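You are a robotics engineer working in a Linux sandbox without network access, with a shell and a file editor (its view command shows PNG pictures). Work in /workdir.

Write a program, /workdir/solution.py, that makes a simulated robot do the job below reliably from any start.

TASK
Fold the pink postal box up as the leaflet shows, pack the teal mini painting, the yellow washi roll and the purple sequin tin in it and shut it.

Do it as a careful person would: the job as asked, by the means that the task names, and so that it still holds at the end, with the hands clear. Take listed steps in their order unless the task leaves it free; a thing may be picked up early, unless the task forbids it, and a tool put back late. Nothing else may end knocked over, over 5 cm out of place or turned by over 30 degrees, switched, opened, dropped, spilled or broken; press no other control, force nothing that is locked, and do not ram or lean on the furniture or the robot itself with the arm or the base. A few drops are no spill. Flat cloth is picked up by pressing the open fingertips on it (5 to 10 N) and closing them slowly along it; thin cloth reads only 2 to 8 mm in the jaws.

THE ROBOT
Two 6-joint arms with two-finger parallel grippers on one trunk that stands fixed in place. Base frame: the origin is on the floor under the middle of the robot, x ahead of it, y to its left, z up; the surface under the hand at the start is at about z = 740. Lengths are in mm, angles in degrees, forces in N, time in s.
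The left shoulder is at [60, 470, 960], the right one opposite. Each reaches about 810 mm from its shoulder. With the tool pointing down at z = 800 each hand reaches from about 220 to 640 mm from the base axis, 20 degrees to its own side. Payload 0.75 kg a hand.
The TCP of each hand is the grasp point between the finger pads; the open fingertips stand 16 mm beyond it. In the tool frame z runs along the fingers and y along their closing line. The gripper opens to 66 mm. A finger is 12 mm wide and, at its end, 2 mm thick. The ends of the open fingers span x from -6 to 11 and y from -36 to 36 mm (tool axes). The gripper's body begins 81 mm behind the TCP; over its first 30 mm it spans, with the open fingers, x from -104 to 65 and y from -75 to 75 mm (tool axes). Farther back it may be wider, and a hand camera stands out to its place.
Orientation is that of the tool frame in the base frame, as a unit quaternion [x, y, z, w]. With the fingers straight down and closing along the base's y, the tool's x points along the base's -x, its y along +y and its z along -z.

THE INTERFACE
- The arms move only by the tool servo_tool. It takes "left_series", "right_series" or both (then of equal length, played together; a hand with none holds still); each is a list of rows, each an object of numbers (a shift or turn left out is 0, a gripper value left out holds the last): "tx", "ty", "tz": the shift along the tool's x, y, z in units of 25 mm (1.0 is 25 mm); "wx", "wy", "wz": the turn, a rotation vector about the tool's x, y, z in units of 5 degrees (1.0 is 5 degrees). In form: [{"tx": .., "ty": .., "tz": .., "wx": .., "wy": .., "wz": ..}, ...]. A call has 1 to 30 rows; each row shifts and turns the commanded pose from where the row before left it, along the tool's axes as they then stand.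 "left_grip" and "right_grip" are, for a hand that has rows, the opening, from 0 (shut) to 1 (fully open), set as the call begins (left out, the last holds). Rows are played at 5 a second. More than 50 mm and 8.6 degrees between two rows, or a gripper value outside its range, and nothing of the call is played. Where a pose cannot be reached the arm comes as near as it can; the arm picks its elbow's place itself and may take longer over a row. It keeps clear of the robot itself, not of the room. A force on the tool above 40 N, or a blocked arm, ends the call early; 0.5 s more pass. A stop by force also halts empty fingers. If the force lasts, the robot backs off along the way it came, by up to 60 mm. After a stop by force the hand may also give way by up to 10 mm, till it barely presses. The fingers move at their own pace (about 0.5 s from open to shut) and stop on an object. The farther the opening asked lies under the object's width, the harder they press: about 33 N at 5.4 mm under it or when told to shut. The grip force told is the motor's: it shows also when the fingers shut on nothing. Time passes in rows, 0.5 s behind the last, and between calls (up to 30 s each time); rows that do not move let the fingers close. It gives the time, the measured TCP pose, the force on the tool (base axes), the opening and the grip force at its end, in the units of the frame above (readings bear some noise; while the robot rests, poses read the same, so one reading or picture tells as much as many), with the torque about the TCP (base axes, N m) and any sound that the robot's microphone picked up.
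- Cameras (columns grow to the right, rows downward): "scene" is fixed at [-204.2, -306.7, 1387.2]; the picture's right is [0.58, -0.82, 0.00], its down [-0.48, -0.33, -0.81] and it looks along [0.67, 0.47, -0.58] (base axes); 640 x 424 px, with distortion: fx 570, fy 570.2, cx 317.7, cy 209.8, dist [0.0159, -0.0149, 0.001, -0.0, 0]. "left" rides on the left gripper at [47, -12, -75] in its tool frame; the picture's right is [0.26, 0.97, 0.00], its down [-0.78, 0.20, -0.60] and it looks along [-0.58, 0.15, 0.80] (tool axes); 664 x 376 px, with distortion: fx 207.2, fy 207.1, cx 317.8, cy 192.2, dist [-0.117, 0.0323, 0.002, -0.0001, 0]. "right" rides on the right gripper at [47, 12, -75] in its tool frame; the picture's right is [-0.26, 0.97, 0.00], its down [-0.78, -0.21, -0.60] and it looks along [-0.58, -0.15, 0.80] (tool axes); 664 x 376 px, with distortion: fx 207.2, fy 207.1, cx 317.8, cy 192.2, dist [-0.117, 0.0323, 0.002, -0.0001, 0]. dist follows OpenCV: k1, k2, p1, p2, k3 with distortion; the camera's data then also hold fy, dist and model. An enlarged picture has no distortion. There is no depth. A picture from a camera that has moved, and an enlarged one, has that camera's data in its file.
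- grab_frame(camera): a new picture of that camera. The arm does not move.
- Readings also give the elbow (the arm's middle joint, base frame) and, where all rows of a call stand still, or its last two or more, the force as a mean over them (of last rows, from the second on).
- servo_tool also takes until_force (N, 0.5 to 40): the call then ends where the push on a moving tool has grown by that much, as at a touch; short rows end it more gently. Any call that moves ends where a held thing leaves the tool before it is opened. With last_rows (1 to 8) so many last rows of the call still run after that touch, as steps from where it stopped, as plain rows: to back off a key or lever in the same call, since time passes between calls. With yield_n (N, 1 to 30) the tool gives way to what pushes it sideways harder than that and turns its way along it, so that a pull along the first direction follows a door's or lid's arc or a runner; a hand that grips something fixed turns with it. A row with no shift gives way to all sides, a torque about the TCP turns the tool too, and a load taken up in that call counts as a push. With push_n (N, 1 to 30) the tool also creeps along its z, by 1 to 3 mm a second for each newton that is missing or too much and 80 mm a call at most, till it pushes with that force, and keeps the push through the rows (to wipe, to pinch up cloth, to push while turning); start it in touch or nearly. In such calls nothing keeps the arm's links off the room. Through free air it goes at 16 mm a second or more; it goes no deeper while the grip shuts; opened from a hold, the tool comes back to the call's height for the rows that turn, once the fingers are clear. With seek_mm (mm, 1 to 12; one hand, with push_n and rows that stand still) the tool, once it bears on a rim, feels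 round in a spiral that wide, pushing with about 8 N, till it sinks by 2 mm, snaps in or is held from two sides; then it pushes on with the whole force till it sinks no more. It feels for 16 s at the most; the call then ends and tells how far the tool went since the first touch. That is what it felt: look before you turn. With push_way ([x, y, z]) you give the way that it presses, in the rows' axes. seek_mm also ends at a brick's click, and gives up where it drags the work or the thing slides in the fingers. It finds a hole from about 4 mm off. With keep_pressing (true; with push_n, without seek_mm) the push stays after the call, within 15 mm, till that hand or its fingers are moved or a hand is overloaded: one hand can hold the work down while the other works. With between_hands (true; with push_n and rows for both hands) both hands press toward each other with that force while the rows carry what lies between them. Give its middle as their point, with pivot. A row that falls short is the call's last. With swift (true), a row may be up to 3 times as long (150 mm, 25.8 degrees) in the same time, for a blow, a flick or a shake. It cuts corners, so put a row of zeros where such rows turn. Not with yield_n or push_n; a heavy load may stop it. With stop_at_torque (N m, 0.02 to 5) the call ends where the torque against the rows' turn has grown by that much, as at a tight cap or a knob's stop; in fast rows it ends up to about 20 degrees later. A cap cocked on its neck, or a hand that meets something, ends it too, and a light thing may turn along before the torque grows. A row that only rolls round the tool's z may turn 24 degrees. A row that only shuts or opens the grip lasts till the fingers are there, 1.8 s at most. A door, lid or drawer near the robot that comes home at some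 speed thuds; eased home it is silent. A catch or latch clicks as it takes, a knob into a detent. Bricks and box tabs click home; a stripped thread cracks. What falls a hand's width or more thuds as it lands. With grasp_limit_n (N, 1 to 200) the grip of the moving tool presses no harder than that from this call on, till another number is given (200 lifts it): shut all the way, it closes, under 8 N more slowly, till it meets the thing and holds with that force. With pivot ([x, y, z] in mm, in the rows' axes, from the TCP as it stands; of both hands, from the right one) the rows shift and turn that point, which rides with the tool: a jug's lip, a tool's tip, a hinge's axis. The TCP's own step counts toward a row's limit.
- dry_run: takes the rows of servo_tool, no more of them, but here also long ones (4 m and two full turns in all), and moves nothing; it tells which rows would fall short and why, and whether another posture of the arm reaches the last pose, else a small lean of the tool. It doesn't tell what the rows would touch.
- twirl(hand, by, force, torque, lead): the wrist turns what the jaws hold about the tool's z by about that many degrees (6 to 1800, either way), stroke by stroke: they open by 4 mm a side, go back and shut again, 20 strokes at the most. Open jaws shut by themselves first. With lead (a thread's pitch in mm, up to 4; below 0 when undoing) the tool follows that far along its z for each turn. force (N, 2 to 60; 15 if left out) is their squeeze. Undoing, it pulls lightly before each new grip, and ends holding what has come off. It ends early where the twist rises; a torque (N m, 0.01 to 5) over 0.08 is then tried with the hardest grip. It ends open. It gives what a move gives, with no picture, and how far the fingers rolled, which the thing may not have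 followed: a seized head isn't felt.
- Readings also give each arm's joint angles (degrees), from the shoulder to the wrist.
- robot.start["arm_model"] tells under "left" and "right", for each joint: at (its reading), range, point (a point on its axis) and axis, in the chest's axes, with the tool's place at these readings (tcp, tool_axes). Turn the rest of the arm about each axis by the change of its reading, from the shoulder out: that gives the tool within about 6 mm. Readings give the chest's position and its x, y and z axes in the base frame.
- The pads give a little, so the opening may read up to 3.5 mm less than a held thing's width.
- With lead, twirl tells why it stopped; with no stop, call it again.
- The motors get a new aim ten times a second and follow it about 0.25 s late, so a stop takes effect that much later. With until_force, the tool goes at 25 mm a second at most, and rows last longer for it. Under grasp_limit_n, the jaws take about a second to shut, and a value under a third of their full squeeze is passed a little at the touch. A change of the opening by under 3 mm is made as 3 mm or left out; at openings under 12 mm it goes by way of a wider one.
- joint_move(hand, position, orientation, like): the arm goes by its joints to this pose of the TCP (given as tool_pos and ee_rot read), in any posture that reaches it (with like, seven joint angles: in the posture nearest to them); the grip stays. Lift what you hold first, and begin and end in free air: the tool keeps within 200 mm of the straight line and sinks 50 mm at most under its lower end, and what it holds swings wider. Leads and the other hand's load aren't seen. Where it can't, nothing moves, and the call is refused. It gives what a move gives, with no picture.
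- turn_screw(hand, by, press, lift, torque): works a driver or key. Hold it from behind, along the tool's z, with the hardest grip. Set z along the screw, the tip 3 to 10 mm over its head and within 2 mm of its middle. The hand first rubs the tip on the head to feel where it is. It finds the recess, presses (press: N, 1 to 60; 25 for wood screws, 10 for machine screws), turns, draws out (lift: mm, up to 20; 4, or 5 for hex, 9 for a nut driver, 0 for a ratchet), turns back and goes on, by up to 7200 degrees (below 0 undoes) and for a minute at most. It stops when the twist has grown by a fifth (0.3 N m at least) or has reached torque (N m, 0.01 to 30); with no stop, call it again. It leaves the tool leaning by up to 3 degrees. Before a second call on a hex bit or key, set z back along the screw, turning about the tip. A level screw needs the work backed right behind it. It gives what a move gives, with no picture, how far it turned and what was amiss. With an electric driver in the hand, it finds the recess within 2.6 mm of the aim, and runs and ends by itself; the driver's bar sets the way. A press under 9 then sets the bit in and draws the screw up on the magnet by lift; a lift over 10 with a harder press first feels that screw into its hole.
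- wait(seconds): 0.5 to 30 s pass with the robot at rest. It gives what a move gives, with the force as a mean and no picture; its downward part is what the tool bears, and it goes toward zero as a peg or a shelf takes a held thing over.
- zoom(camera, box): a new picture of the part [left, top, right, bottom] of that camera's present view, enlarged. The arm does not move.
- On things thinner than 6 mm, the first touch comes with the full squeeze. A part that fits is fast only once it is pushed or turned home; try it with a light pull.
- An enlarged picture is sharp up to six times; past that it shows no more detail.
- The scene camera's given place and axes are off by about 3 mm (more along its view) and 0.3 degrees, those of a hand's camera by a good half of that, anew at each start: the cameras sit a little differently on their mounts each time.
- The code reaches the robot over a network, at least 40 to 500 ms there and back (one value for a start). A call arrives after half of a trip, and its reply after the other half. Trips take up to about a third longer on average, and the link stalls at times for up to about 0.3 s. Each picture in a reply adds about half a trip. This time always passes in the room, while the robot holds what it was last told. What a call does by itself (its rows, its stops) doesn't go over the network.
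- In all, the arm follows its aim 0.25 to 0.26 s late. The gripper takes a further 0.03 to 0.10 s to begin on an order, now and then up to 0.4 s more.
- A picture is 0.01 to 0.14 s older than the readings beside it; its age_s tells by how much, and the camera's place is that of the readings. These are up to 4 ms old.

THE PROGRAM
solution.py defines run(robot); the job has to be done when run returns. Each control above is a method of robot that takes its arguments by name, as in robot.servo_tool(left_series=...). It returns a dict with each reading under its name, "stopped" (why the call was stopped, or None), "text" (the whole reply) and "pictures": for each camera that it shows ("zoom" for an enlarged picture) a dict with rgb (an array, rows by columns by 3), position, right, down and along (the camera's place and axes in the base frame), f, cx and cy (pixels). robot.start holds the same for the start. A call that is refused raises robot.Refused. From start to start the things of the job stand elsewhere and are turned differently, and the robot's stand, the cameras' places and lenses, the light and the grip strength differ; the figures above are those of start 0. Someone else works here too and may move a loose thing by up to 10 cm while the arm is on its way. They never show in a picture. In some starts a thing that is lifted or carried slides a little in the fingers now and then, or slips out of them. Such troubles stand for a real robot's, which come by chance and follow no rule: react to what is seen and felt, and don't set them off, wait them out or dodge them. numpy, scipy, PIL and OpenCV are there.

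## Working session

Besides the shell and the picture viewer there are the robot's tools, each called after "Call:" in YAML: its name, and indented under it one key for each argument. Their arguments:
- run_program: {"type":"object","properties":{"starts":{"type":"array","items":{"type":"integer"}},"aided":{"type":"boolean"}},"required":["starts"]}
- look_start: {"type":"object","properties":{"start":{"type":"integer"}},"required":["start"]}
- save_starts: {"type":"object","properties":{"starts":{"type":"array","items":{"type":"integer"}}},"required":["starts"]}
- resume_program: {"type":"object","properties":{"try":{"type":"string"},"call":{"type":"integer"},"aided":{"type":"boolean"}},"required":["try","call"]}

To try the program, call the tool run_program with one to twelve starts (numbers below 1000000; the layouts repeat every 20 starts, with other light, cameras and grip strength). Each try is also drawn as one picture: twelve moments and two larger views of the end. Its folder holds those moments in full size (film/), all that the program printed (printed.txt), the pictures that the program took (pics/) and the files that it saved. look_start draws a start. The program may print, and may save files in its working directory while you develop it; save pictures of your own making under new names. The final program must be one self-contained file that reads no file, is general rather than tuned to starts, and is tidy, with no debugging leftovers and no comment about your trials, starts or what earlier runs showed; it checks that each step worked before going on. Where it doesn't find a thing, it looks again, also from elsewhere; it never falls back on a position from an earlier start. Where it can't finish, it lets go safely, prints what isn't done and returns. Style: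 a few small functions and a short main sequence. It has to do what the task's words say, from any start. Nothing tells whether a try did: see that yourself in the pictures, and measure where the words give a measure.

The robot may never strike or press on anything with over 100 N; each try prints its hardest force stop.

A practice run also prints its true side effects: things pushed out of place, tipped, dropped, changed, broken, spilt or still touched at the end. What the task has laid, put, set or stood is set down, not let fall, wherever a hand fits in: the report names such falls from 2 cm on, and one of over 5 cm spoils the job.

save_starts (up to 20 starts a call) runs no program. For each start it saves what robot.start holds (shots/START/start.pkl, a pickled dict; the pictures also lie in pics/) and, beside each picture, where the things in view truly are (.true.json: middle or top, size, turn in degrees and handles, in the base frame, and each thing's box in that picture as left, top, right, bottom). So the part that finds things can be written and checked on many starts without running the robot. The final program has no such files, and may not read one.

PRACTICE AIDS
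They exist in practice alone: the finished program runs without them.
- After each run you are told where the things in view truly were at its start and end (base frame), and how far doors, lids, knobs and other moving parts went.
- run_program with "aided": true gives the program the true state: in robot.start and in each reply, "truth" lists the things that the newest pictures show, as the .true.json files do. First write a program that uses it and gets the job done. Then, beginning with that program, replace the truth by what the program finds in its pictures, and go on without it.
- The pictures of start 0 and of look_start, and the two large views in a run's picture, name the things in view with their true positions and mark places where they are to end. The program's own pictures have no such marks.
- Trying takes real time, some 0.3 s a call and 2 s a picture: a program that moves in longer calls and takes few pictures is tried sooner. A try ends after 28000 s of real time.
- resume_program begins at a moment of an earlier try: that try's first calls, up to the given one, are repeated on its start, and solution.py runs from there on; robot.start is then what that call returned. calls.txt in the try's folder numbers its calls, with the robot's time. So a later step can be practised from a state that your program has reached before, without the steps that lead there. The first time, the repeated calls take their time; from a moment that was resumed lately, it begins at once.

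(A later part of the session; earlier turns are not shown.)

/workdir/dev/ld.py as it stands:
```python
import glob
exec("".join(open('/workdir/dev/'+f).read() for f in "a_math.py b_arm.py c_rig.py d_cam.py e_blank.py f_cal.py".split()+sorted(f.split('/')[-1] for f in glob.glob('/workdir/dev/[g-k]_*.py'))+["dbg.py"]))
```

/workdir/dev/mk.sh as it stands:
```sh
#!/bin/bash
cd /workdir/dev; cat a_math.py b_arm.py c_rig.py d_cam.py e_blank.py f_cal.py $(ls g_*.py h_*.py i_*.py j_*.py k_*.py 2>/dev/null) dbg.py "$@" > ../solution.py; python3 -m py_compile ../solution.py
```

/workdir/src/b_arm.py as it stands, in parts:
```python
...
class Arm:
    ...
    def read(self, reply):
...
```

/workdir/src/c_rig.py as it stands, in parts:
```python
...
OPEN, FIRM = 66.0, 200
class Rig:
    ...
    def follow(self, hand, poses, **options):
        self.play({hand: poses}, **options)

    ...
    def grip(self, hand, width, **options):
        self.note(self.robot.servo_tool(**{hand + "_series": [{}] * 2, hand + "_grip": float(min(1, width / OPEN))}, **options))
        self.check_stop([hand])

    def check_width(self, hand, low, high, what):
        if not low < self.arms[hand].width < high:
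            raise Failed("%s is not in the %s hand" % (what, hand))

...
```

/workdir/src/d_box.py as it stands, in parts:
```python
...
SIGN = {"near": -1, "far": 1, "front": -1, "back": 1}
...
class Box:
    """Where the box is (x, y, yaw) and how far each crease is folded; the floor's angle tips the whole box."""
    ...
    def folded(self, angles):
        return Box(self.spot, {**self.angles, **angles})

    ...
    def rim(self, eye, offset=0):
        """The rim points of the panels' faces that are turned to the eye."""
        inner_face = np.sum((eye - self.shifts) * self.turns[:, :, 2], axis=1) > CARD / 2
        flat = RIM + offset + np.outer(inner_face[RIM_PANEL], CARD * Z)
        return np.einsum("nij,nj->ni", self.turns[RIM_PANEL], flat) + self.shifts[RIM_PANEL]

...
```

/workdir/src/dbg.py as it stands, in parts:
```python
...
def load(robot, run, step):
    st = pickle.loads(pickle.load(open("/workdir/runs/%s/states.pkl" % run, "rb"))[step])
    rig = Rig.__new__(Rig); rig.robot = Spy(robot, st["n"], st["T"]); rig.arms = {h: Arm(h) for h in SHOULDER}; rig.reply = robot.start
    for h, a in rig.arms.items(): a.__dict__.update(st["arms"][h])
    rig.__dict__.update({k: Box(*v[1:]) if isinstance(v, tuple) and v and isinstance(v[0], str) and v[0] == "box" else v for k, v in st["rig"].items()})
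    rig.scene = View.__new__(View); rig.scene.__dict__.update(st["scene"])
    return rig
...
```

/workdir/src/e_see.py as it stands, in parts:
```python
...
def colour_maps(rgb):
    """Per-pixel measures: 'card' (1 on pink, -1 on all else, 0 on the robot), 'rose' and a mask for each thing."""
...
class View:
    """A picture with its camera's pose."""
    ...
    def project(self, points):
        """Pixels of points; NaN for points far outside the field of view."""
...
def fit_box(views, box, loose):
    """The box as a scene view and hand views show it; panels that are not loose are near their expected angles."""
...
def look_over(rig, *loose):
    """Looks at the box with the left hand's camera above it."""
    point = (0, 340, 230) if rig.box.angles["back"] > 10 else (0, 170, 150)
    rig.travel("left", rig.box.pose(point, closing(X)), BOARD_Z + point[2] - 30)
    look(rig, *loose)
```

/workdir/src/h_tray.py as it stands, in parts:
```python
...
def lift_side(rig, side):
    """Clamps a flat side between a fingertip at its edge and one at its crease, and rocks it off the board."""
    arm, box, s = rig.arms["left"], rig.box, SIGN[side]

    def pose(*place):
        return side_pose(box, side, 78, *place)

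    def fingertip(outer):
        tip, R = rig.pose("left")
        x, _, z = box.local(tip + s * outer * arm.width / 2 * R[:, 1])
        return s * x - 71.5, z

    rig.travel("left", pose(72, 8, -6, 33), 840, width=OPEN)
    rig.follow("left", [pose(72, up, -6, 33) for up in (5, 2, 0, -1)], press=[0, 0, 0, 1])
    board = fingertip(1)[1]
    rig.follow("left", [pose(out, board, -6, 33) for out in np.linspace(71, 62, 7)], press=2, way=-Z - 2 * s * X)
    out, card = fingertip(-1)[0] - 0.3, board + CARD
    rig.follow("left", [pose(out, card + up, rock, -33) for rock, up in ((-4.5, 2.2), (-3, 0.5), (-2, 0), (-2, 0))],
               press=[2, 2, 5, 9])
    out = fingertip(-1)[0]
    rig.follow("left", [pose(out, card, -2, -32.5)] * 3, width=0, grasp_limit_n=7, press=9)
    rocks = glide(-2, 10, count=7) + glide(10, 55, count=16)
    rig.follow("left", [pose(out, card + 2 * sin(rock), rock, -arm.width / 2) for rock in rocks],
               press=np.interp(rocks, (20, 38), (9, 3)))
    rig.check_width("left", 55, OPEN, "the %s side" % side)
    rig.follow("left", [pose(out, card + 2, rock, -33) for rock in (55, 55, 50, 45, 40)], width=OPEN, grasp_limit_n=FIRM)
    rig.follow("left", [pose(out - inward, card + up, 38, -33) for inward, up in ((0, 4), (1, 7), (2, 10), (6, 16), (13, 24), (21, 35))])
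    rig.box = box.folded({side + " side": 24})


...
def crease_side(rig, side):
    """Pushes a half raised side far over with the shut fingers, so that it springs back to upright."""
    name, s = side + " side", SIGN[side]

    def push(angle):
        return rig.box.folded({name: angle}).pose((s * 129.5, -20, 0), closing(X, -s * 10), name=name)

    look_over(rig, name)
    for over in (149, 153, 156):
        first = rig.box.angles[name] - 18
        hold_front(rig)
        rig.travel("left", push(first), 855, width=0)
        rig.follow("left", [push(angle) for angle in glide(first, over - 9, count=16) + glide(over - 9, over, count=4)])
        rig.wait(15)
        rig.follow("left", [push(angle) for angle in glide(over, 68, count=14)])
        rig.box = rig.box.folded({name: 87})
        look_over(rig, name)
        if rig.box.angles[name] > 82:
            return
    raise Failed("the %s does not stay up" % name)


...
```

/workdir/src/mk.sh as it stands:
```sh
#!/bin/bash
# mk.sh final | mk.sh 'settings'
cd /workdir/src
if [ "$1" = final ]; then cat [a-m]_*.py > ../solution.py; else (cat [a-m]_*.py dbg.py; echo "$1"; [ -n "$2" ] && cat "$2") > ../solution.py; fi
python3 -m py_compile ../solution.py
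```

```bash
cd /workdir/src && cat j_pack.py m_main.py dbg.py ld.py; ls /workdir /workdir/runs | tail -50
```

```text
# ----------------------------------------------------------------- packing

# Where each thing is set down in the box, and the way that the jaws close there.
BERTHS = {"teal mini painting": (-22, 4, Y), "yellow washi roll": (-10, 31, X), "purple sequin tin": (38, 3, Y)}


def hand_room(rig, pose, others=()):
    """How far the open hand stays from the leaflet behind the board, the robot's deck, the tray and other things."""
    balls = hand_balls(pose, OPEN)
    centres, radii = balls[:, :3], balls[:, 3]
    x, _, z = rig.home.local(centres).T
    beside_tray = np.maximum(np.abs(rig.box.local(centres) - (0, 0, 37)) - (74, 68, 37), 0)
    gaps = [(190 + 0.6 * z - x) * 0.86, np.maximum(centres[:, 0] - 185, centres[:, 2] - 835),
            np.linalg.norm(beside_tray, axis=1)]
    gaps += [np.linalg.norm(centres - middle, axis=1) - max(THINGS[name]) * 0.55 for name, middle in others]
    return np.min(gaps - radii)


def nearer_hand(middle):
    reach = {hand: np.linalg.norm((middle - SHOULDER[hand])[:2]) for hand in SHOULDER}
    return "left" if reach["left"] < max(560, reach["right"]) else "right"


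def heading_to(hand, point):
    return np.degrees(np.arctan2(*(point[:2] - SHOULDER[hand][:2])[::-1]))


def measure_thing(rig, hand, name, middle):
    """A thing's middle and yaw, from two close views by the hand that will take it."""
    outward = heading_to(hand, middle)
    for tilt, swerve in sorted(grid((0, 12, 24), range(-120, 121, 20)), key=lambda option: np.abs(option).sum()):
        heading = outward + swerve
        poses = [(middle + Rz(heading) @ V(-85, across, 95), pointing(outward, tilt, heading)) for across in (-45, 45)]
        if rig.arms[hand].margin(poses) > 12 and min(hand_room(rig, pose) for pose in poses) > 12:
            views = []
            for pose in poses:
                rig.travel(hand, pose, 0 if views else 960, width=OPEN)
                views.append(rig.view(hand))
            return fit_thing(views, name, middle)
    raise Failed("the %s is out of reach" % name)


def best_grasp(rig, hand, name, place, others):
    """The most upright grasp of a thing that the hand reaches and has room for."""
    outward, best = heading_to(hand, place), (-np.inf, None)
    spins = range(0, 360, 15) if len(set(THINGS[name])) == 1 else (place[3] - 90, place[3] + 90)
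    for tilt, spin in grid(range(0, 37, 4), spins):
        R = pointing(outward, tilt, spin)
        pose = place[:3] + 4 * R[:, 2], R
        margin, room = rig.arms[hand].margin([pose, raised(pose, 50)]), hand_room(rig, pose, others)
        if margin > 8 and room > -5:
            best = max(best, (min(margin, 30) / 5 + min(room, 15) - tilt - 100 * abs(R[2, 1]), pose), key=lambda b: b[0])
    if best[1] is None:
        raise Failed("the %s cannot be grasped where it lies" % name)
    return best[1]


def carry(rig, hand, name, grasp, goal, height):
    """Picks a thing up and sets it down with the hand at goal."""
    width = THINGS[name][0]
    rig.travel(hand, raised(grasp, 25), 840, width=OPEN)
    rig.move(hand, grasp, step=8)
    rig.grip(hand, 0, grasp_limit_n=15)
    rig.check_width(hand, width - 10, width + 5, "the " + name)
    rig.travel(hand, raised(goal, 12), height)
    rig.check_width(hand, width - 10, width + 5, "the " + name)
    rig.follow(hand, [raised(goal, 7), raised(goal, 3), goal, goal], press=[0, 0, 1, 3])
    rig.grip(hand, width + 6, grasp_limit_n=FIRM)
    rig.move(hand, raised(goal, 24), step=8)


def handover_pose(rig, hand, grasp, others):
    """Where a hand can set a thing down, tilted as it took it, for the left hand to take it upright."""
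    def merit(pose):
        return min(rig.arms[hand].margin([pose, raised(pose, 50)]), hand_room(rig, pose, others),
                   rig.arms["left"].margin([raised((pose[0], closing(X)), 50)]),
                   *(np.linalg.norm(pose[0] - middle) - 70 for _, middle in others))

    xs = range(max(280, int(rig.home.spot[0]) - 135), 420, 20)
    pose = max(((V(x, y, BOARD_Z + 4), Rz(spin) @ grasp[1]) for x, y, spin in grid(xs, range(-20, 81, 20), range(-30, 91, 30))),
               key=merit)
    if merit(pose) < 0:
        raise Failed("there is no room to pass a thing on")
    return pose


def berth_pose(rig, name):
    x, y, way = BERTHS[name]
    return rig.box.pose((x, y, CARD + 4), closing(way))


def is_packed(rig, name):
    """Looks into the tray from above."""
    rig.travel("left", rig.box.pose((-65, 0, 150), closing(Y)), 900, width=OPEN)
    middle = spot_thing(rig, [rig.view("left")], name)
    return middle is not None and np.all(np.abs(rig.box.local(middle)[:2]) < (65, 58))


def push_aside(rig, name):
    """Pushes a thing that has just been set down toward the front wall, to make room."""
    x, y, way = BERTHS[name]
    edge = THINGS[name][0] / 2 + 6
    rig.grip("left", 0)
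    rig.move("left", *(rig.box.pose((x, *point), closing(way)) for point in
                       ((y + edge + 5, 30), (y + edge + 5, 9), (edge - 21, 9), (edge - 15, 30))), step=6)


def pack(rig, name):
    """Puts a thing into the box; one that the left hand cannot take upright is first brought nearer."""
    look_over(rig, "back")
    for _ in range(3):
        middles = spot_things(rig, [other for other in THINGS if other not in rig.packed])
        middle, others = middles.pop(name), list(middles.items())
        if np.all(np.abs(rig.box.local(middle)[:2]) < (65, 58)):
            break
        hand = nearer_hand(middle)
        grasp = best_grasp(rig, hand, name, measure_thing(rig, hand, name, middle), others)
        if hand == "left" and grasp[1][2, 2] < -0.995:
            carry(rig, hand, name, grasp, berth_pose(rig, name), BOARD_Z + 92)
            if name == "teal mini painting":
                push_aside(rig, name)
            break
        carry(rig, hand, name, grasp, handover_pose(rig, hand, grasp, others), BOARD_Z + 36)
        rig.travel(hand, REST[hand], 830)
    if not is_packed(rig, name):
        raise Failed("the %s is not in the box" % name)
    rig.packed.add(name)


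# ------------------------------------------------------------ main sequence

def let_go(rig):
    """Opens both hands a little, draws them back and takes them to their resting poses."""
    for hand, arm in rig.arms.items():
        for _ in range(3):
            with contextlib.suppress(Failed, rig.robot.Refused):
                if rig.pose(hand)[0][2] < 1000:
                    release(rig, hand, max(arm.width + 6, 24))
                rig.travel(hand, REST[hand], 960, grasp_limit_n=FIRM)
                break


def attempt(rig, step, *details):
    """Runs a step, from a fresh look again where it fails; tells whether it worked."""
    for _ in range(4):
        try:
            step(rig, *details)
            return True
        except (Failed, rig.robot.Refused) as trouble:
            print("%s: %s" % (" ".join((step.__name__, *details)), trouble))
            let_go(rig)
    return False


def start_sides(rig):
    for side in ("far", "near") if rig.home.spot[0] < 385 else ("near", "far"):
        start_side(rig, side)


STEPS = [(get_bearings,), (start_sides,), (crease_side, "near"), (crease_side, "far"),
         (fold_ear, "near", "front"), (fold_ear, "far", "front"), (fold_ear, "far", "back"), (fold_ear, "near", "back"),
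         (roll_front,), (fold_back,), (fold_wing, "near"), (fold_wing, "far"), (fold_flap,), (bring_back,),
         *((pack, name) for name in THINGS), (shut_lid,)]


def run(robot):
    rig = Rig(robot)
    for number, step in enumerate(STEPS):
        if not attempt(rig, *step):
            print("Not done:", ", ".join(" ".join((work.__name__, *details)) for work, *details in STEPS[number:]))
            return
    let_go(rig)
    print("The box is folded, packed and shut.")


# ======================================================== development hooks
import pickle, json, os, time, signal, sys, traceback
np.set_printoptions(precision=1, suppress=True, linewidth=200)
T0 = time.time(); FROM = None; UNTIL = 99; TRIES = 2; VERBOSE = False
def watchdog():
    def stop(*a): raise SystemExit("watchdog: 60 s of computing without a call")
    try: signal.signal(signal.SIGVTALRM, stop); signal.setitimer(signal.ITIMER_VIRTUAL, 60)
    except ValueError: pass
TRUE_NAME = {"near side": "left side", "far side": "right side", "near front ear": "left front ear", "far front ear": "right front ear", "near back ear": "left back ear",
             "far back ear": "right back ear", "front": "front wall", "top": "wall top", "inner": "inner wall", "back": "back wall", "lid": "lid", "flap": "lid flap",
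             "near wing": "left lid wing", "far wing": "right lid wing"}
SHORT = dict(zip(TRUE_NAME, "Sn Sf efn eff ebn ebf F T I B L fl wn wf".split()))
LOG = []
def log(*a, show=False):
    line = " ".join(map(str, a)); LOG.append(line)
    if show or VERBOSE: print(line)
class Spy:
    def __init__(s, robot, n=0, T=None):
        s.r = robot; s.n = n; s.T = T or {}; s.start = robot.start; s.Refused = robot.Refused; s.see(robot.start); s.last = {}
    def see(s, r):
        t = r.get("truth") or []; s.fresh = set()
        for t in (t if isinstance(t, list) else t.get("things", [])):
            k = t["name"].replace("pink postal box", "").strip() or "box"; s.T[k] = t; s.fresh.add(k)
        if "lid" in s.fresh and "back wall" not in s.fresh and "back wall" in s.T and s.T["box"]["tilt"] < 3:
            d = np.array(s.T["lid"]["pivot"]) - s.T["box"]["centre"]; s.T["back wall"]["now"] = np.degrees(np.arctan2(d[2], np.hypot(*d[:2]) - 66.5)); s.fresh.add("back wall")
    def changes(s):
        if "box" not in s.T: return ""
        b = s.T["box"]; now = {"box": V(*b["centre"], b["yaw"], b["tilt"])}
        now.update({SHORT[k]: V(s.T[t]["now"]) for k, t in TRUE_NAME.items() if t in s.fresh})
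        now.update({n.split()[-1]: V(*s.T[n]["centre"], s.T[n]["yaw"], s.T[n]["tilt"]) for n in THINGS if n in s.fresh})
        out = {k: v for k, v in now.items() if k not in s.last or np.abs(v - s.last[k]).max() > 1.9}; s.last.update(out)
        return " ".join("%s=%s" % (k, ",".join("%.0f" % a for a in v)) for k, v in out.items())
    def __getattr__(s, name):
        def call(**kw):
            s.n += 1
            if time.time() - T0 > 3300 or s.n > 2500: raise SystemExit("watchdog: too long")
            watchdog()
            r = getattr(s.r, name)(**kw); s.see(r)
            if name in ("grab_frame", "zoom"): return r
            f = [f for f in traceback.extract_stack()[:-1] if f.name not in ("play", "follow", "move", "grip", "wait", "swing", "bend", "release", "take", "travel", "hold_down")][-1]
            hands = [h for h in SHOULDER if h + "_series" in kw]; extra = ""
            for h in hands:
                extra += " %s w%.1f f%s" % (h[0].upper(), r[h + "_width"], ",".join("%.0f" % a for a in r[h + "_contact_force"]))
                if h in AIM:
                    a = copy.copy(s.rig.arms[h]); a.read(r); e = a.true_pose()[0] - AIM[h][0]
                    if 3 < np.abs(e).max() and len(kw[h + "_series"]) < 30: extra += " e" + ",".join("%.0f" % a for a in e)
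            heard = [l for l in r["text"].split("\n") if l.startswith("heard")]
            log("[%d] %s:%d%s | %s" % (s.n, f.name, f.lineno, extra, s.changes()), *heard, *([r["stopped"][:90]] if r["stopped"] else []))
            return r
        return call
AIM = {}
_play = Rig.play
def play(self, paths, *a, **k):
    AIM.update({h: p[-1] for h, p in paths.items()}); return _play(self, paths, *a, **k)
Rig.play = play
def true_box(rig):
    sp = rig.robot; T = sp.T
    angles = {k: T[t]["now"] for k, t in TRUE_NAME.items() if t in T}
    if T["box"]["tilt"] > 8: angles["floor"] = T["box"]["tilt"]
    def res(x):
        b = Box(x, angles); r = list(b.at((0, 0, 1.5), "floor")[:2] - T["box"]["centre"][:2]) + [x[2] - T["box"]["yaw"]]
        for k, t in TRUE_NAME.items():
            if t in sp.fresh and k in ("front", "top", "inner", "lid", "flap", "near side", "far side"):
                r += list(b.at((*PANELS[k][1], 1.5), k)[:2] - T[t]["pivot"][:2])
        return r
    x = least_squares(res, V(*T["box"]["centre"][:2], T["box"]["yaw"])).x
    if "true0" not in rig.__dict__: rig.true0 = x
    return Box((*to_own(rig, V(*x[:2], 0))[:2], x[2] + rig.home.spot[2] - rig.true0[2]), angles)
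def to_own(rig, p): return rig.home.at(Box(rig.true0).local(V(*p)))
LOOKS = []
def thin(v):
    v = copy.copy(v); v.hidden = np.packbits(v.maps["card"] == 0); v.maps = None; v.rgb = cv2.imencode(".png", v.rgb)[1]; return v.__dict__
_fit_box = fit_box
def fit_box(views, box, loose):
    rig = RIG[0]; true = true_box(rig) if "box" in rig.robot.T else None
    LOOKS.append(dict(n=rig.robot.n, views=[thin(v) for v in views], box=(box.spot, box.angles), loose=loose, true=true and (true.spot, true.angles), fresh=rig.robot.fresh))
    got = _fit_box(views, box, loose)
    if true: log("[%d]   LOOK" % rig.robot.n, got.spot, "err", got.spot - true.spot, " ".join("%s=%.0f(%+.0f)" % (SHORT.get(k, k), a, a - true.angles[k]) for k, a in got.angles.items() if k in loose or abs(a - true.angles[k]) > 5))
    else: log("[%d]   LOOK" % rig.robot.n, got.spot, " ".join("%s=%.0f" % (SHORT.get(k, k), got.angles[k]) for k in loose))
    return got
_fit_thing = fit_thing
def fit_thing(views, name, middle):
    rig = RIG[0]; t = rig.robot.T.get(name); true = t and V(*to_own(rig, t["centre"]), t["yaw"])
    LOOKS.append(dict(n=rig.robot.n, views=[thin(v) for v in views], name=name, middle=middle, true=true))
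    got = _fit_thing(views, name, middle)
    log("[%d]   THING" % rig.robot.n, name, got, *([] if not t else ["err", got[:3] - true[:3], round((got[3] - true[3] + 90) % 180 - 90)])); return got
_cal = Arm.calibrate
def cal(self, s):
    r = _cal(self, s)
    if len(s) > 2: log("   CAL", self.name, len(s), "%.2f" % r, self.error[:6], self.error[18:21])
    return r
Arm.calibrate = cal
STATES = {}; RIG = [None]
def state_of(rig):
    pack_ = lambda v: ("box", v.spot, v.angles) if isinstance(v, Box) else v
    return pickle.dumps({"arms": {h: dict(a.__dict__) for h, a in rig.arms.items()}, "n": rig.robot.n, "T": rig.robot.T, "scene": dict(rig.scene.__dict__, maps=None, rgb=rig.scene.rgb[..., :0]),
          "rig": {k: pack_(v) for k, v in rig.__dict__.items() if k not in ("arms", "robot", "reply", "scene")}})
def load(robot, run, step):
    st = pickle.loads(pickle.load(open("/workdir/runs/%s/states.pkl" % run, "rb"))[step])
    rig = Rig.__new__(Rig); rig.robot = Spy(robot, st["n"], st["T"]); rig.arms = {h: Arm(h) for h in SHOULDER}; rig.reply = robot.start
    for h, a in rig.arms.items(): a.__dict__.update(st["arms"][h])
    rig.__dict__.update({k: Box(*v[1:]) if isinstance(v, tuple) and v and isinstance(v[0], str) and v[0] == "box" else v for k, v in st["rig"].items()})
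    rig.scene = View.__new__(View); rig.scene.__dict__.update(st["scene"])
    return rig
SNAPS = []
def snap(rig, label="", hand=None, r=150):
    v = rig.picture(hand) if hand else rig.close_up(rig.box.at(grid((-r, r), (-r, r), (0, 120))))
    im = np.ascontiguousarray(v.rgb[..., ::-1]); cv2.putText(im, "%d %s" % (rig.robot.n, label), (5, 22), 0, .7, (0, 255, 255), 2)
    SNAPS.append(cv2.resize(im, (480, 317), interpolation=cv2.INTER_AREA)); n = 3 if len(SNAPS) <= 9 else 4
    ims = SNAPS + [SNAPS[0] * 0] * (-len(SNAPS) % n)
    cv2.imwrite("sheet.png", np.vstack([np.hstack(ims[i:i + n]) for i in range(0, len(ims), n)]))
def run(robot):
    rig = RIG[0] = load(robot, *FROM) if FROM else Rig(Spy(robot)); rig.robot.rig = rig; marks = []
    try:
        for k, (step, *details) in enumerate(STEPS):
            if FROM and k < FROM[1]: continue
            STATES[k] = state_of(rig); marks.append("%d:%d" % (k, rig.robot.n))
            if k >= UNTIL: break
            log("STEP", k, step.__name__, *details, "call", rig.robot.n, "clock", rig.reply["clock"])
            for i in range(TRIES):
                try: step(rig, *details); break
                except (Failed, robot.Refused) as e:
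                    f = [f for f in traceback.extract_tb(e.__traceback__) if f.name not in ("play", "follow", "move", "grip", "check_stop", "check_width", "run")]
                    log("FAILED [%d] step" % rig.robot.n, k, *details, "/".join("%s:%d" % (x.name, x.lineno) for x in f), str(e)[:110], show=True); snap(rig, step.__name__); snap(rig, "", "left"); snap(rig, "", "right")
                    if i + 1 < TRIES: let_go(rig)
            else: break
            if k == 0 and "box" in rig.robot.T: true_box(rig)
        else: let_go(rig); snap(rig, "end", r=110); log("DONE", show=True)
    except Exception: print("".join(l[:200] for l in traceback.format_exc().splitlines(True)[-9:] if "^^^" not in l))
    finally:
        pickle.dump(STATES, open("states.pkl", "wb")); pickle.dump(LOOKS, open("looks.pkl", "wb")); open("log.txt", "w").write("\n".join(LOG) + "\n")
        print("steps", *marks, "END call", rig.robot.n, "real %.0f s" % (time.time() - T0))
import glob, pickle, json, time, sys, os
for _f in sorted(glob.glob('/workdir/src/[a-m]_*.py')): exec(compile(open(_f).read(), _f, "exec"))
np.set_printoptions(precision=1, suppress=True, linewidth=200)
def true_things(s,cam="scene"):
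    d=json.load(open(glob.glob('/workdir/shots/%d/pics/*%s.true.json'%(s,cam))[0])); return {t["name"]:t for t in (d if isinstance(d,list) else d['things'])}
def shot(s): return pickle.load(open('/workdir/shots/%d/start.pkl'%s,'rb'))
def tile(ims,n,w=480):
    ims=[cv2.resize(i,(w,int(w*.62)),interpolation=cv2.INTER_AREA) for i in ims]; ims+=[ims[0]*0]*(-len(ims)%n)
    return np.vstack([np.hstack(ims[i:i+n]) for i in range(0,len(ims),n)])
def painted(v):
    im=np.ascontiguousarray(v.rgb[...,::-1])//2
    im[v.maps["card"]>0]=(200,120,255); im[v.maps["card"]==0]=0
    for n,c in (("teal mini painting",(255,255,0)),("yellow washi roll",(0,255,255)),("purple sequin tin",(255,0,90))): im[v.maps[n]>0]=c
    return im
024_start9
025_start8
026_start8
027_start8
028_start8
029_start8
030_start8
031_start8
032_start8
033_start8
034_start8
035_start8
036_start8
037_start8
038_start8
039_start8
040_start8
041_start8
042_start8
043_start8
044_start8
045_start8
046_start8
047_start8
048_start8
049_start8
050_start8
051_start8
052_start8
053_start8
054_start8
055_start8
056_start8
057_start8
058_start8
059_start8
060_start8
061_start8
062_start8
063_start8
064_start8
065_start8
066_start8
067_start8
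068_start8
070_start8
071_start17
071_start6
072_start17
072_start6
```

```bash
cd /workdir && ls dev | head -60 && grep -n "grasp_limit_n=200" -r dev/*.py | head -20
```

```text
a_math.py
b_arm.py
c_rig.py
cal.pkl
d_cam.py
dbg.py
dry.py
e1.py
e10.py
e11.py
e12.py
e13.py
e14.py
e15.py
e16.py
e17.py
e18.py
e19.py
e2.py
e20.py
e21.py
e22.py
e23.py
e24.py
e25.py
e26.py
e27.py
e28.py
e29.py
e3.py
e30.py
e31.py
e32.py
e4.py
e5.py
e6.py
e7.py
e8.py
e9.py
e_blank.py
f_cal.py
fake.py
fit0.py
g_box.py
h_fold.py
i_tray.py
j_lid.py
kin.py
ld.py
lib0.py
mk.sh
t1.py
t10.py
t11.py
t12.py
t13.py
t14.py
t15.py
t16.py
t17.py
dev/e19.py:14:    rig.play({hand: [self.pose(inside, 66, a, 2)]*3+[self.pose(inside-6, 66, a, 12), self.pose(inside - 10, 66, a-6, 50)]}, free=False, left_grip=1, grasp_limit_n=200)
dev/e24.py:7:    g(66,grasp_limit_n=200)
dev/e24.py:8:    g(0,grasp_limit_n=200); g(66); g(66)
dev/h_fold.py:60:        if self.length == 68: self.rig.grip(self.hand, 0, grasp_limit_n=200); self.tell("hard")
dev/h_fold.py:61:        self.play([self.pose(inside, 66, 21, 1)] * 2 + [self.pose(inside, 66, a, 0.5) for a in (16, 11, 6, 1)], 66, grasp_limit_n=200, press=[4, 4, 3, 3, 2, 1]); self.tell("open")
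dev/h_fold.py:76:        self.play(between(self.pose(inside + 2, 66, 0, 3), self.held(self.radius, 90, 0), 5, 5), grasp_limit_n=200); self.tell("up")
dev/i_tray.py:30:    rig.travel("left", over, 855, width=36, grasp_limit_n=200)
dev/i_tray.py:54:    rig.travel("left", side_grip(rig.box, rest, 45), 855, width=36, grasp_limit_n=200)
```

```bash
cd /workdir/runs && grep -n "lift_side" 072_start17/log.txt 072_start6/log.txt | cut -c1-200
```

```text
072_start17/log.txt:30:[48] lift_side:842 L w65.9 f2,-1,5 | 
072_start17/log.txt:31:[49] lift_side:843 L w65.5 f3,-2,8 | 
072_start17/log.txt:32:[50] lift_side:845 L w65.9 f17,-5,-0 | box=344,183,749,0,0
072_start17/log.txt:33:[51] lift_side:847 L w65.9 f9,-3,16 | 
072_start17/log.txt:34:[52] lift_side:850 L w64.4 f3,0,10 | 
072_start17/log.txt:35:[53] lift_side:852 L w63.6 f1,-1,9 | box=341,183,750,1,0 Sf=54 ebf=-3
072_start17/log.txt:36:[54] lift_side:855 L w64.0 f-2,-0,-8 | Sf=39
072_start17/log.txt:37:[55] lift_side:856 L w64.0 f9,-5,-9 e1,3,-2 | box=322,185,773,0,10 Sf=28
072_start17/log.txt:48:[70] lift_side:842 L w65.9 f3,-2,6 | 
072_start17/log.txt:49:[71] lift_side:843 L w65.9 f0,-3,13 | 
072_start17/log.txt:50:[72] lift_side:845 L w65.9 f-8,4,3 e4,-0,2 | box=405,242,750,-2,0
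072_start17/log.txt:51:[73] lift_side:847 L w65.9 f-1,-1,9 | 
072_start17/log.txt:52:[74] lift_side:850 L w63.6 f11,-3,8 | 
072_start17/log.txt:53:[75] lift_side:852 L w63.3 f-12,4,12 | Sn=56 ebn=-2
072_start17/log.txt:54:[76] lift_side:855 L w65.9 f12,-3,-6 | Sn=24
072_start17/log.txt:55:[77] lift_side:856 L w65.9 f-2,0,-8 | 
072_start6/log.txt:30:[48] lift_side:842 L w65.9 f3,-2,6 | 
072_start6/log.txt:31:[49] lift_side:843 L w65.9 f2,-2,11 | 
072_start6/log.txt:32:[50] lift_side:845 L w65.9 f-13,10,6 e3,-0,0 | box=465,87,749,-1,0
072_start6/log.txt:33:[51] lift_side:847 L w65.4 f4,-5,14 | 
072_start6/log.txt:34:[52] lift_side:850 L w64.2 f8,-7,20 | 
072_start6/log.txt:35:[53] lift_side:852 L w63.7 f-24,14,8 | box=469,87,750,0,0 Sn=52
072_start6/log.txt:36:[54] lift_side:855 L w65.9 f20,-13,-8 | Sn=29 B=-2
072_start6/log.txt:37:[55] lift_side:856 L w65.9 f-18,12,1 | box=477,88,750,0,0 Sn=23 B=0
072_start6/log.txt:48:[70] lift_side:842 L w65.9 f5,-2,5 | 
072_start6/log.txt:49:[71] lift_side:843 L w65.9 f-4,0,6 | 
072_start6/log.txt:50:[72] lift_side:845 L w65.9 f20,-4,-3 | box=411,244,749,0,0
072_start6/log.txt:51:[73] lift_side:847 L w65.3 f6,-2,15 | 
072_start6/log.txt:52:[74] lift_side:850 L w64.2 f12,-4,13 | 
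072_start6/log.txt:53:[75] lift_side:852 L w63.5 f1,-1,13 e-4,2,-2 | box=406,245,750,1,0 Sf=53 ebf=-3
072_start6/log.txt:54:[76] lift_side:855 L w65.9 f-3,-0,-9 | box=407,245,752,0,2 Sf=29 ebf=-1 B=-3
072_start6/log.txt:55:[77] lift_side:856 L w65.9 f11,-4,-9 | box=395,246,750,0,0 Sf=23 B=-1
```

```bash
cd /workdir/src && python3 - <<'E'
import re
s=open('h_tray.py').read()
s=s.replace('''    rig.check_width("left", 55, OPEN, "the %s side" % side)
    rig.follow(''','''    rig.grip("left", 0, grasp_limit_n=20)
    rig.check_width("left", 55, OPEN, "the %s side" % side)
    rig.follow(''')
s=s.replace('''    name, s = side + " side", SIGN[side]

    def push(angle):''','''    name, s = side + " side", SIGN[side]
    ears = {side + " front ear": -12, side + " back ear": -12}

    def push(angle):''')
s=s.replace('''        rig.box = rig.box.folded({name: 87})
        look_over(rig, name)
''','''        rig.box = rig.box.folded({name: 87, **ears})
        look_over(rig, name, *ears)
''')
open('h_tray.py','w').write(s)
E
cat > relook.py <<'E'
exec(open('/workdir/src/ld.py').read())
def views_of(L):
    out=[]
    for d in L["views"]:
        v=View.__new__(View); v.__dict__.update(d); v.rgb=cv2.imdecode(d["rgb"],1); v.maps=colour_maps(v.rgb)
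        hid=np.unpackbits(d["hidden"])[:v.rgb.shape[0]*v.rgb.shape[1]].reshape(v.rgb.shape[:2])>0
        v.maps["card"][hid & (v.maps["card"]<0)]=0; out.append(v)
    return out
def looks(run): return pickle.load(open('/workdir/runs/%s/looks.pkl'%run,'rb'))
def overlay(v,*boxes):
    im=np.ascontiguousarray(v.rgb[...,::-1])
    for b,c in zip(boxes,((0,255,0),(255,0,0),(0,255,255))):
        for p in v.project(b.rim(v.place)):
            if np.all(np.isfinite(p)) and np.abs(p).max()<3000: cv2.circle(im,(int(p[0]),int(p[1])),1,c,-1)
    return im
E
python3 - <<'E'
exec(open('/workdir/src/relook.py').read())
for run in ("072_start6","072_start17"):
    for L in looks(run):
        if L["n"]>95 and "near side" in L["loose"] and L["box"][1]["near side"]==87:
            ears={"near front ear":-12,"near back ear":-12}
            b=fit_box(views_of(L),Box(*L["box"]).folded(ears),("near side",*ears)); t=L["true"][1]
            print(run,L["n"],[(round(b.angles[k]),round(t[k])) for k in ("near side",*ears)], b.spot-L["true"][0])
E
```

```text
072_start6 102 [(87, 87), (-10, -10), (-10, -10)] [ 0.4 -0.5  0.2]
072_start6 110 [(89, 89), (-16, -16), (-16, -16)] [ 0.3 -0.1  0.1]
072_start6 118 [(91, 91), (-20, -24), (-24, -24)] [-0.2 -0.6  0.1]
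072_start6 143 [(91, 91), (-24, -24), (-24, -24)] [ 0.1 -0.3  0.2]
072_start6 151 [(91, 91), (-24, -24), (-24, -24)] [ 0.1 -0.2  0. ]
072_start6 159 [(91, 91), (-24, -24), (-24, -24)] [ 0.2 -0.1 -0. ]
072_start17 102 [(88, 88), (-12, -12), (-12, -12)] [-0.1 -0.4 -0. ]
072_start17 110 [(90, 90), (-18, -18), (-19, -19)] [-0.1 -0.2  0. ]
072_start17 118 [(91, 91), (-24, -24), (-25, -24)] [-0.1 -0.4  0. ]
072_start17 143 [(92, 91), (-24, -24), (-24, -24)] [ 0.1 -0.5  0. ]
072_start17 151 [(91, 91), (-24, -24), (-24, -24)] [-0.1 -0.5  0.1]
072_start17 159 [(92, 92), (-26, -26), (-26, -26)] [ 0.2 -0.5  0.1]
```

```bash
cd /workdir/src && ./mk.sh 'TRIES=1' && grep -n "grasp_limit_n=20)" h_tray.py
```

```text
41:    rig.grip("left", 0, grasp_limit_n=20)
```

Call:
run_program:
  starts: [6,17,8,2]
  aided: true

```text
start 6: the program ran to its end; ended at 488 s after 199 calls; force stops 0; side effects: order box front is still touched; order box inner is still touched; order box right side is still touched; picture: runs/073_start6/film.png
truly, at the start (base frame, mm): pink postal box middle [456.0, 88.0, 749.0], turned 0.0 degrees; teal mini painting middle [528.0, -248.0, 756.0], turned -18.0 degrees; pink postal box inside top [456.0, 90.0, 751.0], turned 0.0 degrees; yellow washi roll middle [607.0, -195.0, 756.0], turned 98.0 degrees; purple sequin tin middle [344.0, -131.0, 756.0], turned -107.0 degrees; pink postal box inner wall middle [455.0, -90.0, 749.0], turned to 0.0 degrees (shut 90.0, open 0.0); pink postal box left side middle [349.0, 89.0, 749.0], turned to -0.0 degrees (shut 90.0, open 0.0); pink postal box left front ear middle [349.0, -4.0, 749.0], turned to -0.0 degrees (shut 90.0, open 0.0); pink postal box wall top middle [455.0, -52.0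, 749.0], turned to 0.0 degrees (shut 90.0, open 0.0); pink postal box left back ear middle [350.0, 181.0, 749.0], turned to 0.0 degrees (shut 90.0, open 0.0); pink postal box front wall middle [455.0, -14.0, 749.0], turned to -0.0 degrees (shut 90.0, open 0.0); parcel project board middle [441.0, 95.0, 744.0], turned -90.0 degrees; pink postal box back wall middle [456.0, 190.0, 749.0], turned to -0.0 degrees (shut 90.0, open 0.0); pink postal box left lid wing middle [365.0, 290.0, 749.0], turned to 0.0 degrees (shut 90.0, open 0.0); pink postal box right front ear middle [562.0, -5.0, 749.0], turned to -0.0 degrees (shut 90.0, open 0.0); pink postal box lid middle [457.0, 286.0, 749.0], turned to -0.0 degrees (shut 90.0, open 0.0)
truly, at the end (base frame, mm): pink postal box middle [394.0, 76.0, 750.0], turned -1.0 degrees; teal mini painting middle [528.0, -248.0, 756.0], turned -18.0 degrees; pink postal box inside top [394.0, 78.0, 751.0], turned -1.0 degrees; yellow washi roll middle [607.0, -195.0, 756.0], turned 98.0 degrees; purple sequin tin middle [344.0, -131.0, 756.0], turned -107.0 degrees; pink postal box inner wall middle [393.0, 24.0, 787.0], turned to 80.9 degrees (shut 90.0, open 0.0); pink postal box front wall middle [393.0, 9.0, 785.0], turned to 89.2 degrees (shut 90.0, open 0.0); pink postal box wall top middle [393.0, 12.0, 820.0], turned to 85.7 degrees (shut 90.0, open 0.0); pink postal box right side middle [466.0, 75.0, 785.0], turned to 89.5 degrees (shut 90.0, open 0.0); pink postal box right back ear middle [437.0, 142.0, 785.0], turned to 83.6 degrees (shut 90.0, open 0.0); parcel project board middle [441.0, 95.0, 744.0], turned -90.0 degrees; pink postal box left side middle [323.0, 77.0, 785.0], turned to 89.9 degrees (shut 90.0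, open 0.0); pink postal box back wall middle [396.0, 178.0, 750.0], turned to 0.0 degrees (shut 90.0, open 0.0); pink postal box left back ear middle [353.0, 140.0, 785.0], turned to 90.1 degrees (shut 90.0, open 0.0); pink postal box right lid wing middle [489.0, 276.0, 750.0], turned to 1.1 degrees (shut 90.0, open 0.0); pink postal box lid middle [397.0, 274.0, 750.0], turned to -0.0 degrees (shut 90.0, open 0.0)
truly, parts that move: pink postal box inner wall turns from 90 (shut) to 0 (open) degrees: 0 at the start, 0 to 80.9 on the way, 80.9 at the end; pink postal box left side turns from 90 (shut) to 0 (open) degrees: -0 at the start, -0 to 146.8 on the way, 89.9 at the end; pink postal box left front ear turns from 90 (shut) to 0 (open) degrees: -0 at the start, -24 to 149.2 on the way, 89.6 at the end; pink postal box wall top turns from 90 (shut) to 0 (open) degrees: 0 at the start, -0.1 to 97.2 on the way, 85.7 at the end; pink postal box left back ear turns from 90 (shut) to 0 (open) degrees: 0 at the start, -24.3 to 156.3 on the way, 90.1 at the end; pink postal box front wall turns from 90 (shut) to 0 (open) degrees: -0 at the start, -2.5 to 90.4 on the way, 89.2 at the end; pink postal box back wall turns from 90 (shut) to 0 (open) degrees: -0 at the start, -3.8 to 0.9 on the way, 0 at the end; pink postal box left lid wing turns from 90 (shut) to 0 (open) degrees: 0 at the start, 0 to 0.4 on the way, 0.4 at the end
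FAILED [196] step 8 roll_front:1056/latch_front:1026 the doubled front wall is not in the right hand
steps 0:0 1:43 2:89 3:104 4:116 5:126 6:137 7:147 8:159 END call 199 real 501 s

start 17: the program ran to its end; ended at 215 s after 89 calls; force stops 1, the hardest at 40 N; side effects: order box left side is still touched; picture: runs/073_start17/film.png
truly, at the start (base frame, mm): pink postal box middle [350.0, 184.0, 749.0], turned 0.0 degrees; teal mini painting middle [435.0, -219.0, 756.0], turned -100.0 degrees; pink postal box inside top [350.0, 185.0, 751.0], turned 0.0 degrees; yellow washi roll middle [511.0, -120.0, 753.0], turned -16.0 degrees; purple sequin tin middle [309.0, -106.0, 756.0], turned -25.0 degrees; parcel project board middle [335.0, 190.0, 744.0], turned -90.0 degrees; pink postal box front wall middle [349.0, 82.0, 749.0], turned to -0.0 degrees (shut 90.0, open 0.0); pink postal box left side middle [243.0, 185.0, 749.0], turned to -0.0 degrees (shut 90.0, open 0.0); pink postal box left front ear middle [243.0, 92.0, 749.0], turned to -0.0 degrees (shut 90.0, open 0.0); pink postal box wall top middle [349.0, 43.0, 749.0], turned to 0.0 degrees (shut 90.0, open 0.0); pink postal box back wall middle [351.0, 285.0, 749.0], turned to -0.0 degrees (shut 90.0, open 0.0); pink postal box right side middle [457.0, 183.0, 749.0], turned to -0.0 degrees (shut 90.0, open 0.0); pink postal box left back ear middle [244.0, 277.0, 749.0], turned to 0.0 degrees (shut 90.0, open 0.0); pink postal box right front ear middle [456.0, 90.0, 749.0], turned to -0.0 degrees (shut 90.0, open 0.0); pink postal box inner wall middle [348.0, 6.0, 749.0], turned to 0.0 degrees (shut 90.0, open 0.0); pink postal box right back ear middle [457.0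, 276.0, 749.0], turned to 0.0 degrees (shut 90.0, open 0.0)
truly, at the end (base frame, mm): pink postal box middle [417.0, 246.0, 749.0], turned 0.0 degrees; teal mini painting middle [435.0, -219.0, 756.0], turned -100.0 degrees; pink postal box inside top [417.0, 248.0, 751.0], turned 0.0 degrees; yellow washi roll middle [511.0, -120.0, 753.0], turned -16.0 degrees; purple sequin tin middle [309.0, -106.0, 756.0], turned -25.0 degrees; pink postal box left side middle [315.0, 246.0, 767.0], turned to 29.0 degrees (shut 90.0, open 0.0); pink postal box left back ear middle [315.0, 339.0, 767.0], turned to 1.2 degrees (shut 90.0, open 0.0); parcel project board middle [335.0, 190.0, 744.0], turned -90.0 degrees; pink postal box left front ear middle [315.0, 153.0, 767.0], turned to 0.9 degrees (shut 90.0, open 0.0); pink postal box back wall middle [417.0, 348.0, 750.0], turned to 0.1 degrees (shut 90.0, open 0.0); pink postal box front wall middle [417.0, 144.0, 750.0], turned to 0.0 degrees (shut 90.0, open 0.0); pink postal box left lid wing middle [325.0, 447.0, 750.0], turned to 0.7 degrees (shut 90.0, open 0.0); pink postal box wall top middle [417.0, 106.0, 750.0], turned to 0.0 degrees (shut 90.0, open 0.0); pink postal box right side middle [504.0, 246.0, 781.0], turned to 63.1 degrees (shut 90.0, open 0.0); pink postal box right back ear middle [504.0, 339.0, 781.0], turned to -0.2 degrees (shut 90.0, open 0.0); pink postal box lid middle [417.0, 444.0, 750.0], turned to -0.1 degrees (shut 90.0, open 0.0)
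truly, parts that move: pink postal box front wall turns from 90 (shut) to 0 (open) degrees: -0 at the start, -0 to 1.1 on the way, 0 at the end; pink postal box left side turns from 90 (shut) to 0 (open) degrees: -0 at the start, -0 to 53.5 on the way, 29 at the end; pink postal box left front ear turns from 90 (shut) to 0 (open) degrees: -0 at the start, -0 to 1 on the way, 0.9 at the end; pink postal box wall top turns from 90 (shut) to 0 (open) degrees: 0 at the start, 0 to 0 on the way, 0 at the end; pink postal box back wall turns from 90 (shut) to 0 (open) degrees: -0 at the start, -3.1 to 0.1 on the way, 0.1 at the end; pink postal box right side turns from 90 (shut) to 0 (open) degrees: -0 at the start, -0 to 88.6 on the way, 63.1 at the end; pink postal box left back ear turns from 90 (shut) to 0 (open) degrees: 0 at the start, -1.7 to 1.7 on the way, 1.2 at the end; pink postal box right front ear turns from 90 (shut) to 0 (open) degrees: -0 at the start, -0.1 to -0 on the way, -0.1 at the end
FAILED [86] step 1 start_sides:1355/start_side:890/raise_side:871 stopped in row 2 (left hand): the force on the tool passed its limit at 40 N (the readings are from after the 
steps 0:0 1:43 END call 89 real 165 s

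start 8: the program ran to its end; ended at 722 s after 317 calls; force stops 0; side effects: none; picture: runs/073_start8/film.png
truly, at the start (base frame, mm): pink postal box middle [405.0, 254.0, 749.0], turned 0.0 degrees; teal mini painting middle [356.0, -155.0, 756.0], turned -39.0 degrees; pink postal box inside top [405.0, 256.0, 751.0], turned 0.0 degrees; yellow washi roll middle [383.0, -64.0, 756.0], turned -38.0 degrees; purple sequin tin middle [522.0, -116.0, 756.0], turned -164.0 degrees; pink postal box left side middle [299.0, 254.0, 749.0], turned to -0.0 degrees (shut 90.0, open 0.0); parcel project board middle [390.0, 261.0, 744.0], turned -90.0 degrees; pink postal box left front ear middle [300.0, 161.0, 749.0], turned to -0.0 degrees (shut 90.0, open 0.0); pink postal box front wall middle [406.0, 153.0, 749.0], turned to -0.0 degrees (shut 90.0, open 0.0); pink postal box wall top middle [406.0, 114.0, 749.0], turned to 0.0 degrees (shut 90.0, open 0.0); pink postal box inner wall middle [407.0, 76.0, 749.0], turned to 0.0 degrees (shut 90.0, open 0.0); pink postal box left back ear middle [298.0, 346.0, 749.0], turned to 0.0 degrees (shut 90.0, open 0.0); pink postal box back wall middle [405.0, 356.0, 749.0], turned to -0.0 degrees (shut 90.0, open 0.0); pink postal box right side middle [512.0, 255.0, 749.0], turned to -0.0 degrees (shut 90.0, open 0.0); pink postal box right front ear middle [513.0, 163.0, 749.0], turned to -0.0 degrees (shut 90.0, open 0.0); pink postal box right back ear middle [511.0, 348.0, 749.0], turned to 0.0 degrees (shut 90.0, open 0.0)
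truly, at the end (base frame, mm): pink postal box middle [404.0, 224.0, 749.0], turned -1.0 degrees; teal mini painting middle [267.0, -23.0, 756.0], turned -67.0 degrees; pink postal box inside top [404.0, 226.0, 751.0], turned -1.0 degrees; yellow washi roll middle [383.0, -64.0, 756.0], turned -38.0 degrees; purple sequin tin middle [522.0, -116.0, 756.0], turned -164.0 degrees; pink postal box left front ear middle [360.0, 161.0, 785.0], turned to 89.6 degrees (shut 90.0, open 0.0); pink postal box wall top middle [403.0, 160.0, 820.0], turned to 80.1 degrees (shut 90.0, open 0.0); pink postal box front wall middle [403.0, 157.0, 785.0], turned to 89.7 degrees (shut 90.0, open 0.0); pink postal box inner wall middle [403.0, 164.0, 786.0], turned to 99.2 degrees (shut 90.0, open 0.0); pink postal box left side middle [331.0, 225.0, 785.0], turned to 88.8 degrees (shut 90.0, open 0.0); pink postal box left back ear middle [362.0, 288.0, 785.0], turned to 89.8 degrees (shut 90.0, open 0.0); parcel project board middle [390.0, 261.0, 744.0], turned -90.0 degrees; pink postal box right side middle [475.0, 223.0, 785.0], turned to 90.4 degrees (shut 90.0, open 0.0); pink postal box right back ear middle [446.0, 287.0, 784.0], turned to 89.9 degrees (shut 90.0, open 0.0); pink postal box back wall middle [405.0, 324.0, 760.0], turned to 17.6 degrees (shut 90.0, open 0.0); pink postal box left lid wing middle [339.0, 413.0, 813.0], turned to 91.2 degrees (shut 90.0, open 0.0)
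truly, parts that move: pink postal box left side turns from 90 (shut) to 0 (open) degrees: -0 at the start, -0 to 146.7 on the way, 88.8 at the end; pink postal box left front ear turns from 90 (shut) to 0 (open) degrees: -0 at the start, -23.7 to 149.8 on the way, 89.6 at the end; pink postal box front wall turns from 90 (shut) to 0 (open) degrees: -0 at the start, -1.8 to 90.4 on the way, 89.7 at the end; pink postal box wall top turns from 90 (shut) to 0 (open) degrees: 0 at the start, -0.1 to 91 on the way, 80.1 at the end; pink postal box inner wall turns from 90 (shut) to 0 (open) degrees: 0 at the start, 0 to 104.5 on the way, 99.2 at the end; pink postal box left back ear turns from 90 (shut) to 0 (open) degrees: 0 at the start, -23.9 to 158 on the way, 89.8 at the end; pink postal box back wall turns from 90 (shut) to 0 (open) degrees: -0 at the start, -2.5 to 36.1 on the way, 17.6 at the end; pink postal box right side turns from 90 (shut) to 0 (open) degrees: -0 at the start, -0 to 141 on the way, 90.4 at the end
FAILED [314] step 14 teal mini painting pack:1315/best_grasp:1252 the teal mini painting cannot be grasped where it lies
steps 0:0 1:41 2:87 3:102 4:114 5:124 6:135 7:145 8:157 9:205 10:225 11:243 12:262 13:282 14:292 END call 317 real 749 s

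start 2: the program ran to its end; ended at 465 s after 202 calls; force stops 0; side effects: order box front is still touched; order box inner is still touched; order box right side is still touched; picture: runs/073_start2/film.png
truly, at the start (base frame, mm): pink postal box middle [464.0, 196.0, 749.0], turned 0.0 degrees; teal mini painting middle [567.0, -118.0, 756.0], turned -128.0 degrees; pink postal box inside top [464.0, 198.0, 751.0], turned 0.0 degrees; yellow washi roll middle [578.0, 19.0, 756.0], turned -15.0 degrees; purple sequin tin middle [459.0, -77.0, 756.0], turned -126.0 degrees; pink postal box left side middle [357.0, 196.0, 749.0], turned to -0.0 degrees (shut 90.0, open 0.0); pink postal box left back ear middle [357.0, 288.0, 749.0], turned to 0.0 degrees (shut 90.0, open 0.0); parcel project board middle [449.0, 203.0, 744.0], turned -90.0 degrees; pink postal box left front ear middle [358.0, 103.0, 749.0], turned to -0.0 degrees (shut 90.0, open 0.0); pink postal box back wall middle [463.0, 298.0, 749.0], turned to -0.0 degrees (shut 90.0, open 0.0); pink postal box front wall middle [464.0, 94.0, 749.0], turned to -0.0 degrees (shut 90.0, open 0.0); pink postal box inner wall middle [464.0, 18.0, 749.0], turned to 0.0 degrees (shut 90.0, open 0.0); pink postal box wall top middle [464.0, 56.0, 749.0], turned to 0.0 degrees (shut 90.0, open 0.0); pink postal box left lid wing middle [371.0, 397.0, 749.0], turned to 0.0 degrees (shut 90.0, open 0.0); pink postal box right side middle [570.0, 196.0, 749.0], turned to -0.0 degrees (shut 90.0, open 0.0); pink postal box lid middle [463.0, 394.0, 749.0], turned to -0.0 degrees (shut 90.0, open 0.0)
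truly, at the end (base frame, mm): pink postal box middle [398.0, 72.0, 750.0], turned -1.0 degrees; teal mini painting middle [567.0, -118.0, 756.0], turned -128.0 degrees; pink postal box inside top [398.0, 74.0, 751.0], turned -1.0 degrees; yellow washi roll middle [578.0, 19.0, 756.0], turned -15.0 degrees; pink postal box front wall middle [397.0, 6.0, 785.0], turned to 89.8 degrees (shut 90.0, open 0.0); pink postal box inner wall middle [397.0, 12.0, 787.0], turned to 105.4 degrees (shut 90.0, open 0.0); pink postal box wall top middle [397.0, 9.0, 820.0], turned to 74.8 degrees (shut 90.0, open 0.0); pink postal box left front ear middle [354.0, 10.0, 785.0], turned to 89.6 degrees (shut 90.0, open 0.0); pink postal box right side middle [471.0, 71.0, 785.0], turned to 88.4 degrees (shut 90.0, open 0.0); pink postal box right back ear middle [442.0, 135.0, 785.0], turned to 89.3 degrees (shut 90.0, open 0.0); pink postal box left side middle [326.0, 74.0, 785.0], turned to 88.5 degrees (shut 90.0, open 0.0); pink postal box back wall middle [400.0, 174.0, 750.0], turned to 0.0 degrees (shut 90.0, open 0.0); parcel project board middle [448.0, 202.0, 744.0], turned -90.0 degrees; pink postal box left back ear middle [357.0, 137.0, 785.0], turned to 89.4 degrees (shut 90.0, open 0.0); pink postal box right lid wing middle [494.0, 272.0, 750.0], turned to 0.7 degrees (shut 90.0, open 0.0); pink postal box lid middle [402.0, 271.0, 750.0], turned to -0.0 degrees (shut 90.0, open 0.0)
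truly, parts that move: pink postal box left side turns from 90 (shut) to 0 (open) degrees: -0 at the start, -0 to 145.4 on the way, 88.5 at the end; pink postal box left back ear turns from 90 (shut) to 0 (open) degrees: 0 at the start, -20.4 to 158.1 on the way, 89.4 at the end; pink postal box left front ear turns from 90 (shut) to 0 (open) degrees: -0 at the start, -20.2 to 149.4 on the way, 89.6 at the end; pink postal box back wall turns from 90 (shut) to 0 (open) degrees: -0 at the start, -3.2 to 1 on the way, 0 at the end; pink postal box front wall turns from 90 (shut) to 0 (open) degrees: -0 at the start, -2.5 to 90.4 on the way, 89.8 at the end; pink postal box inner wall turns from 90 (shut) to 0 (open) degrees: 0 at the start, 0 to 105.5 on the way, 105.4 at the end; pink postal box wall top turns from 90 (shut) to 0 (open) degrees: 0 at the start, -0.1 to 91.2 on the way, 74.8 at the end; pink postal box left lid wing turns from 90 (shut) to 0 (open) degrees: 0 at the start, 0 to 0.5 on the way, 0.4 at the end
FAILED [199] step 8 roll_front:1056/latch_front:1026 the doubled front wall is not in the right hand
steps 0:0 1:43 2:89 3:104 4:116 5:126 6:137 7:147 8:159 END call 202 real 472 s
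```

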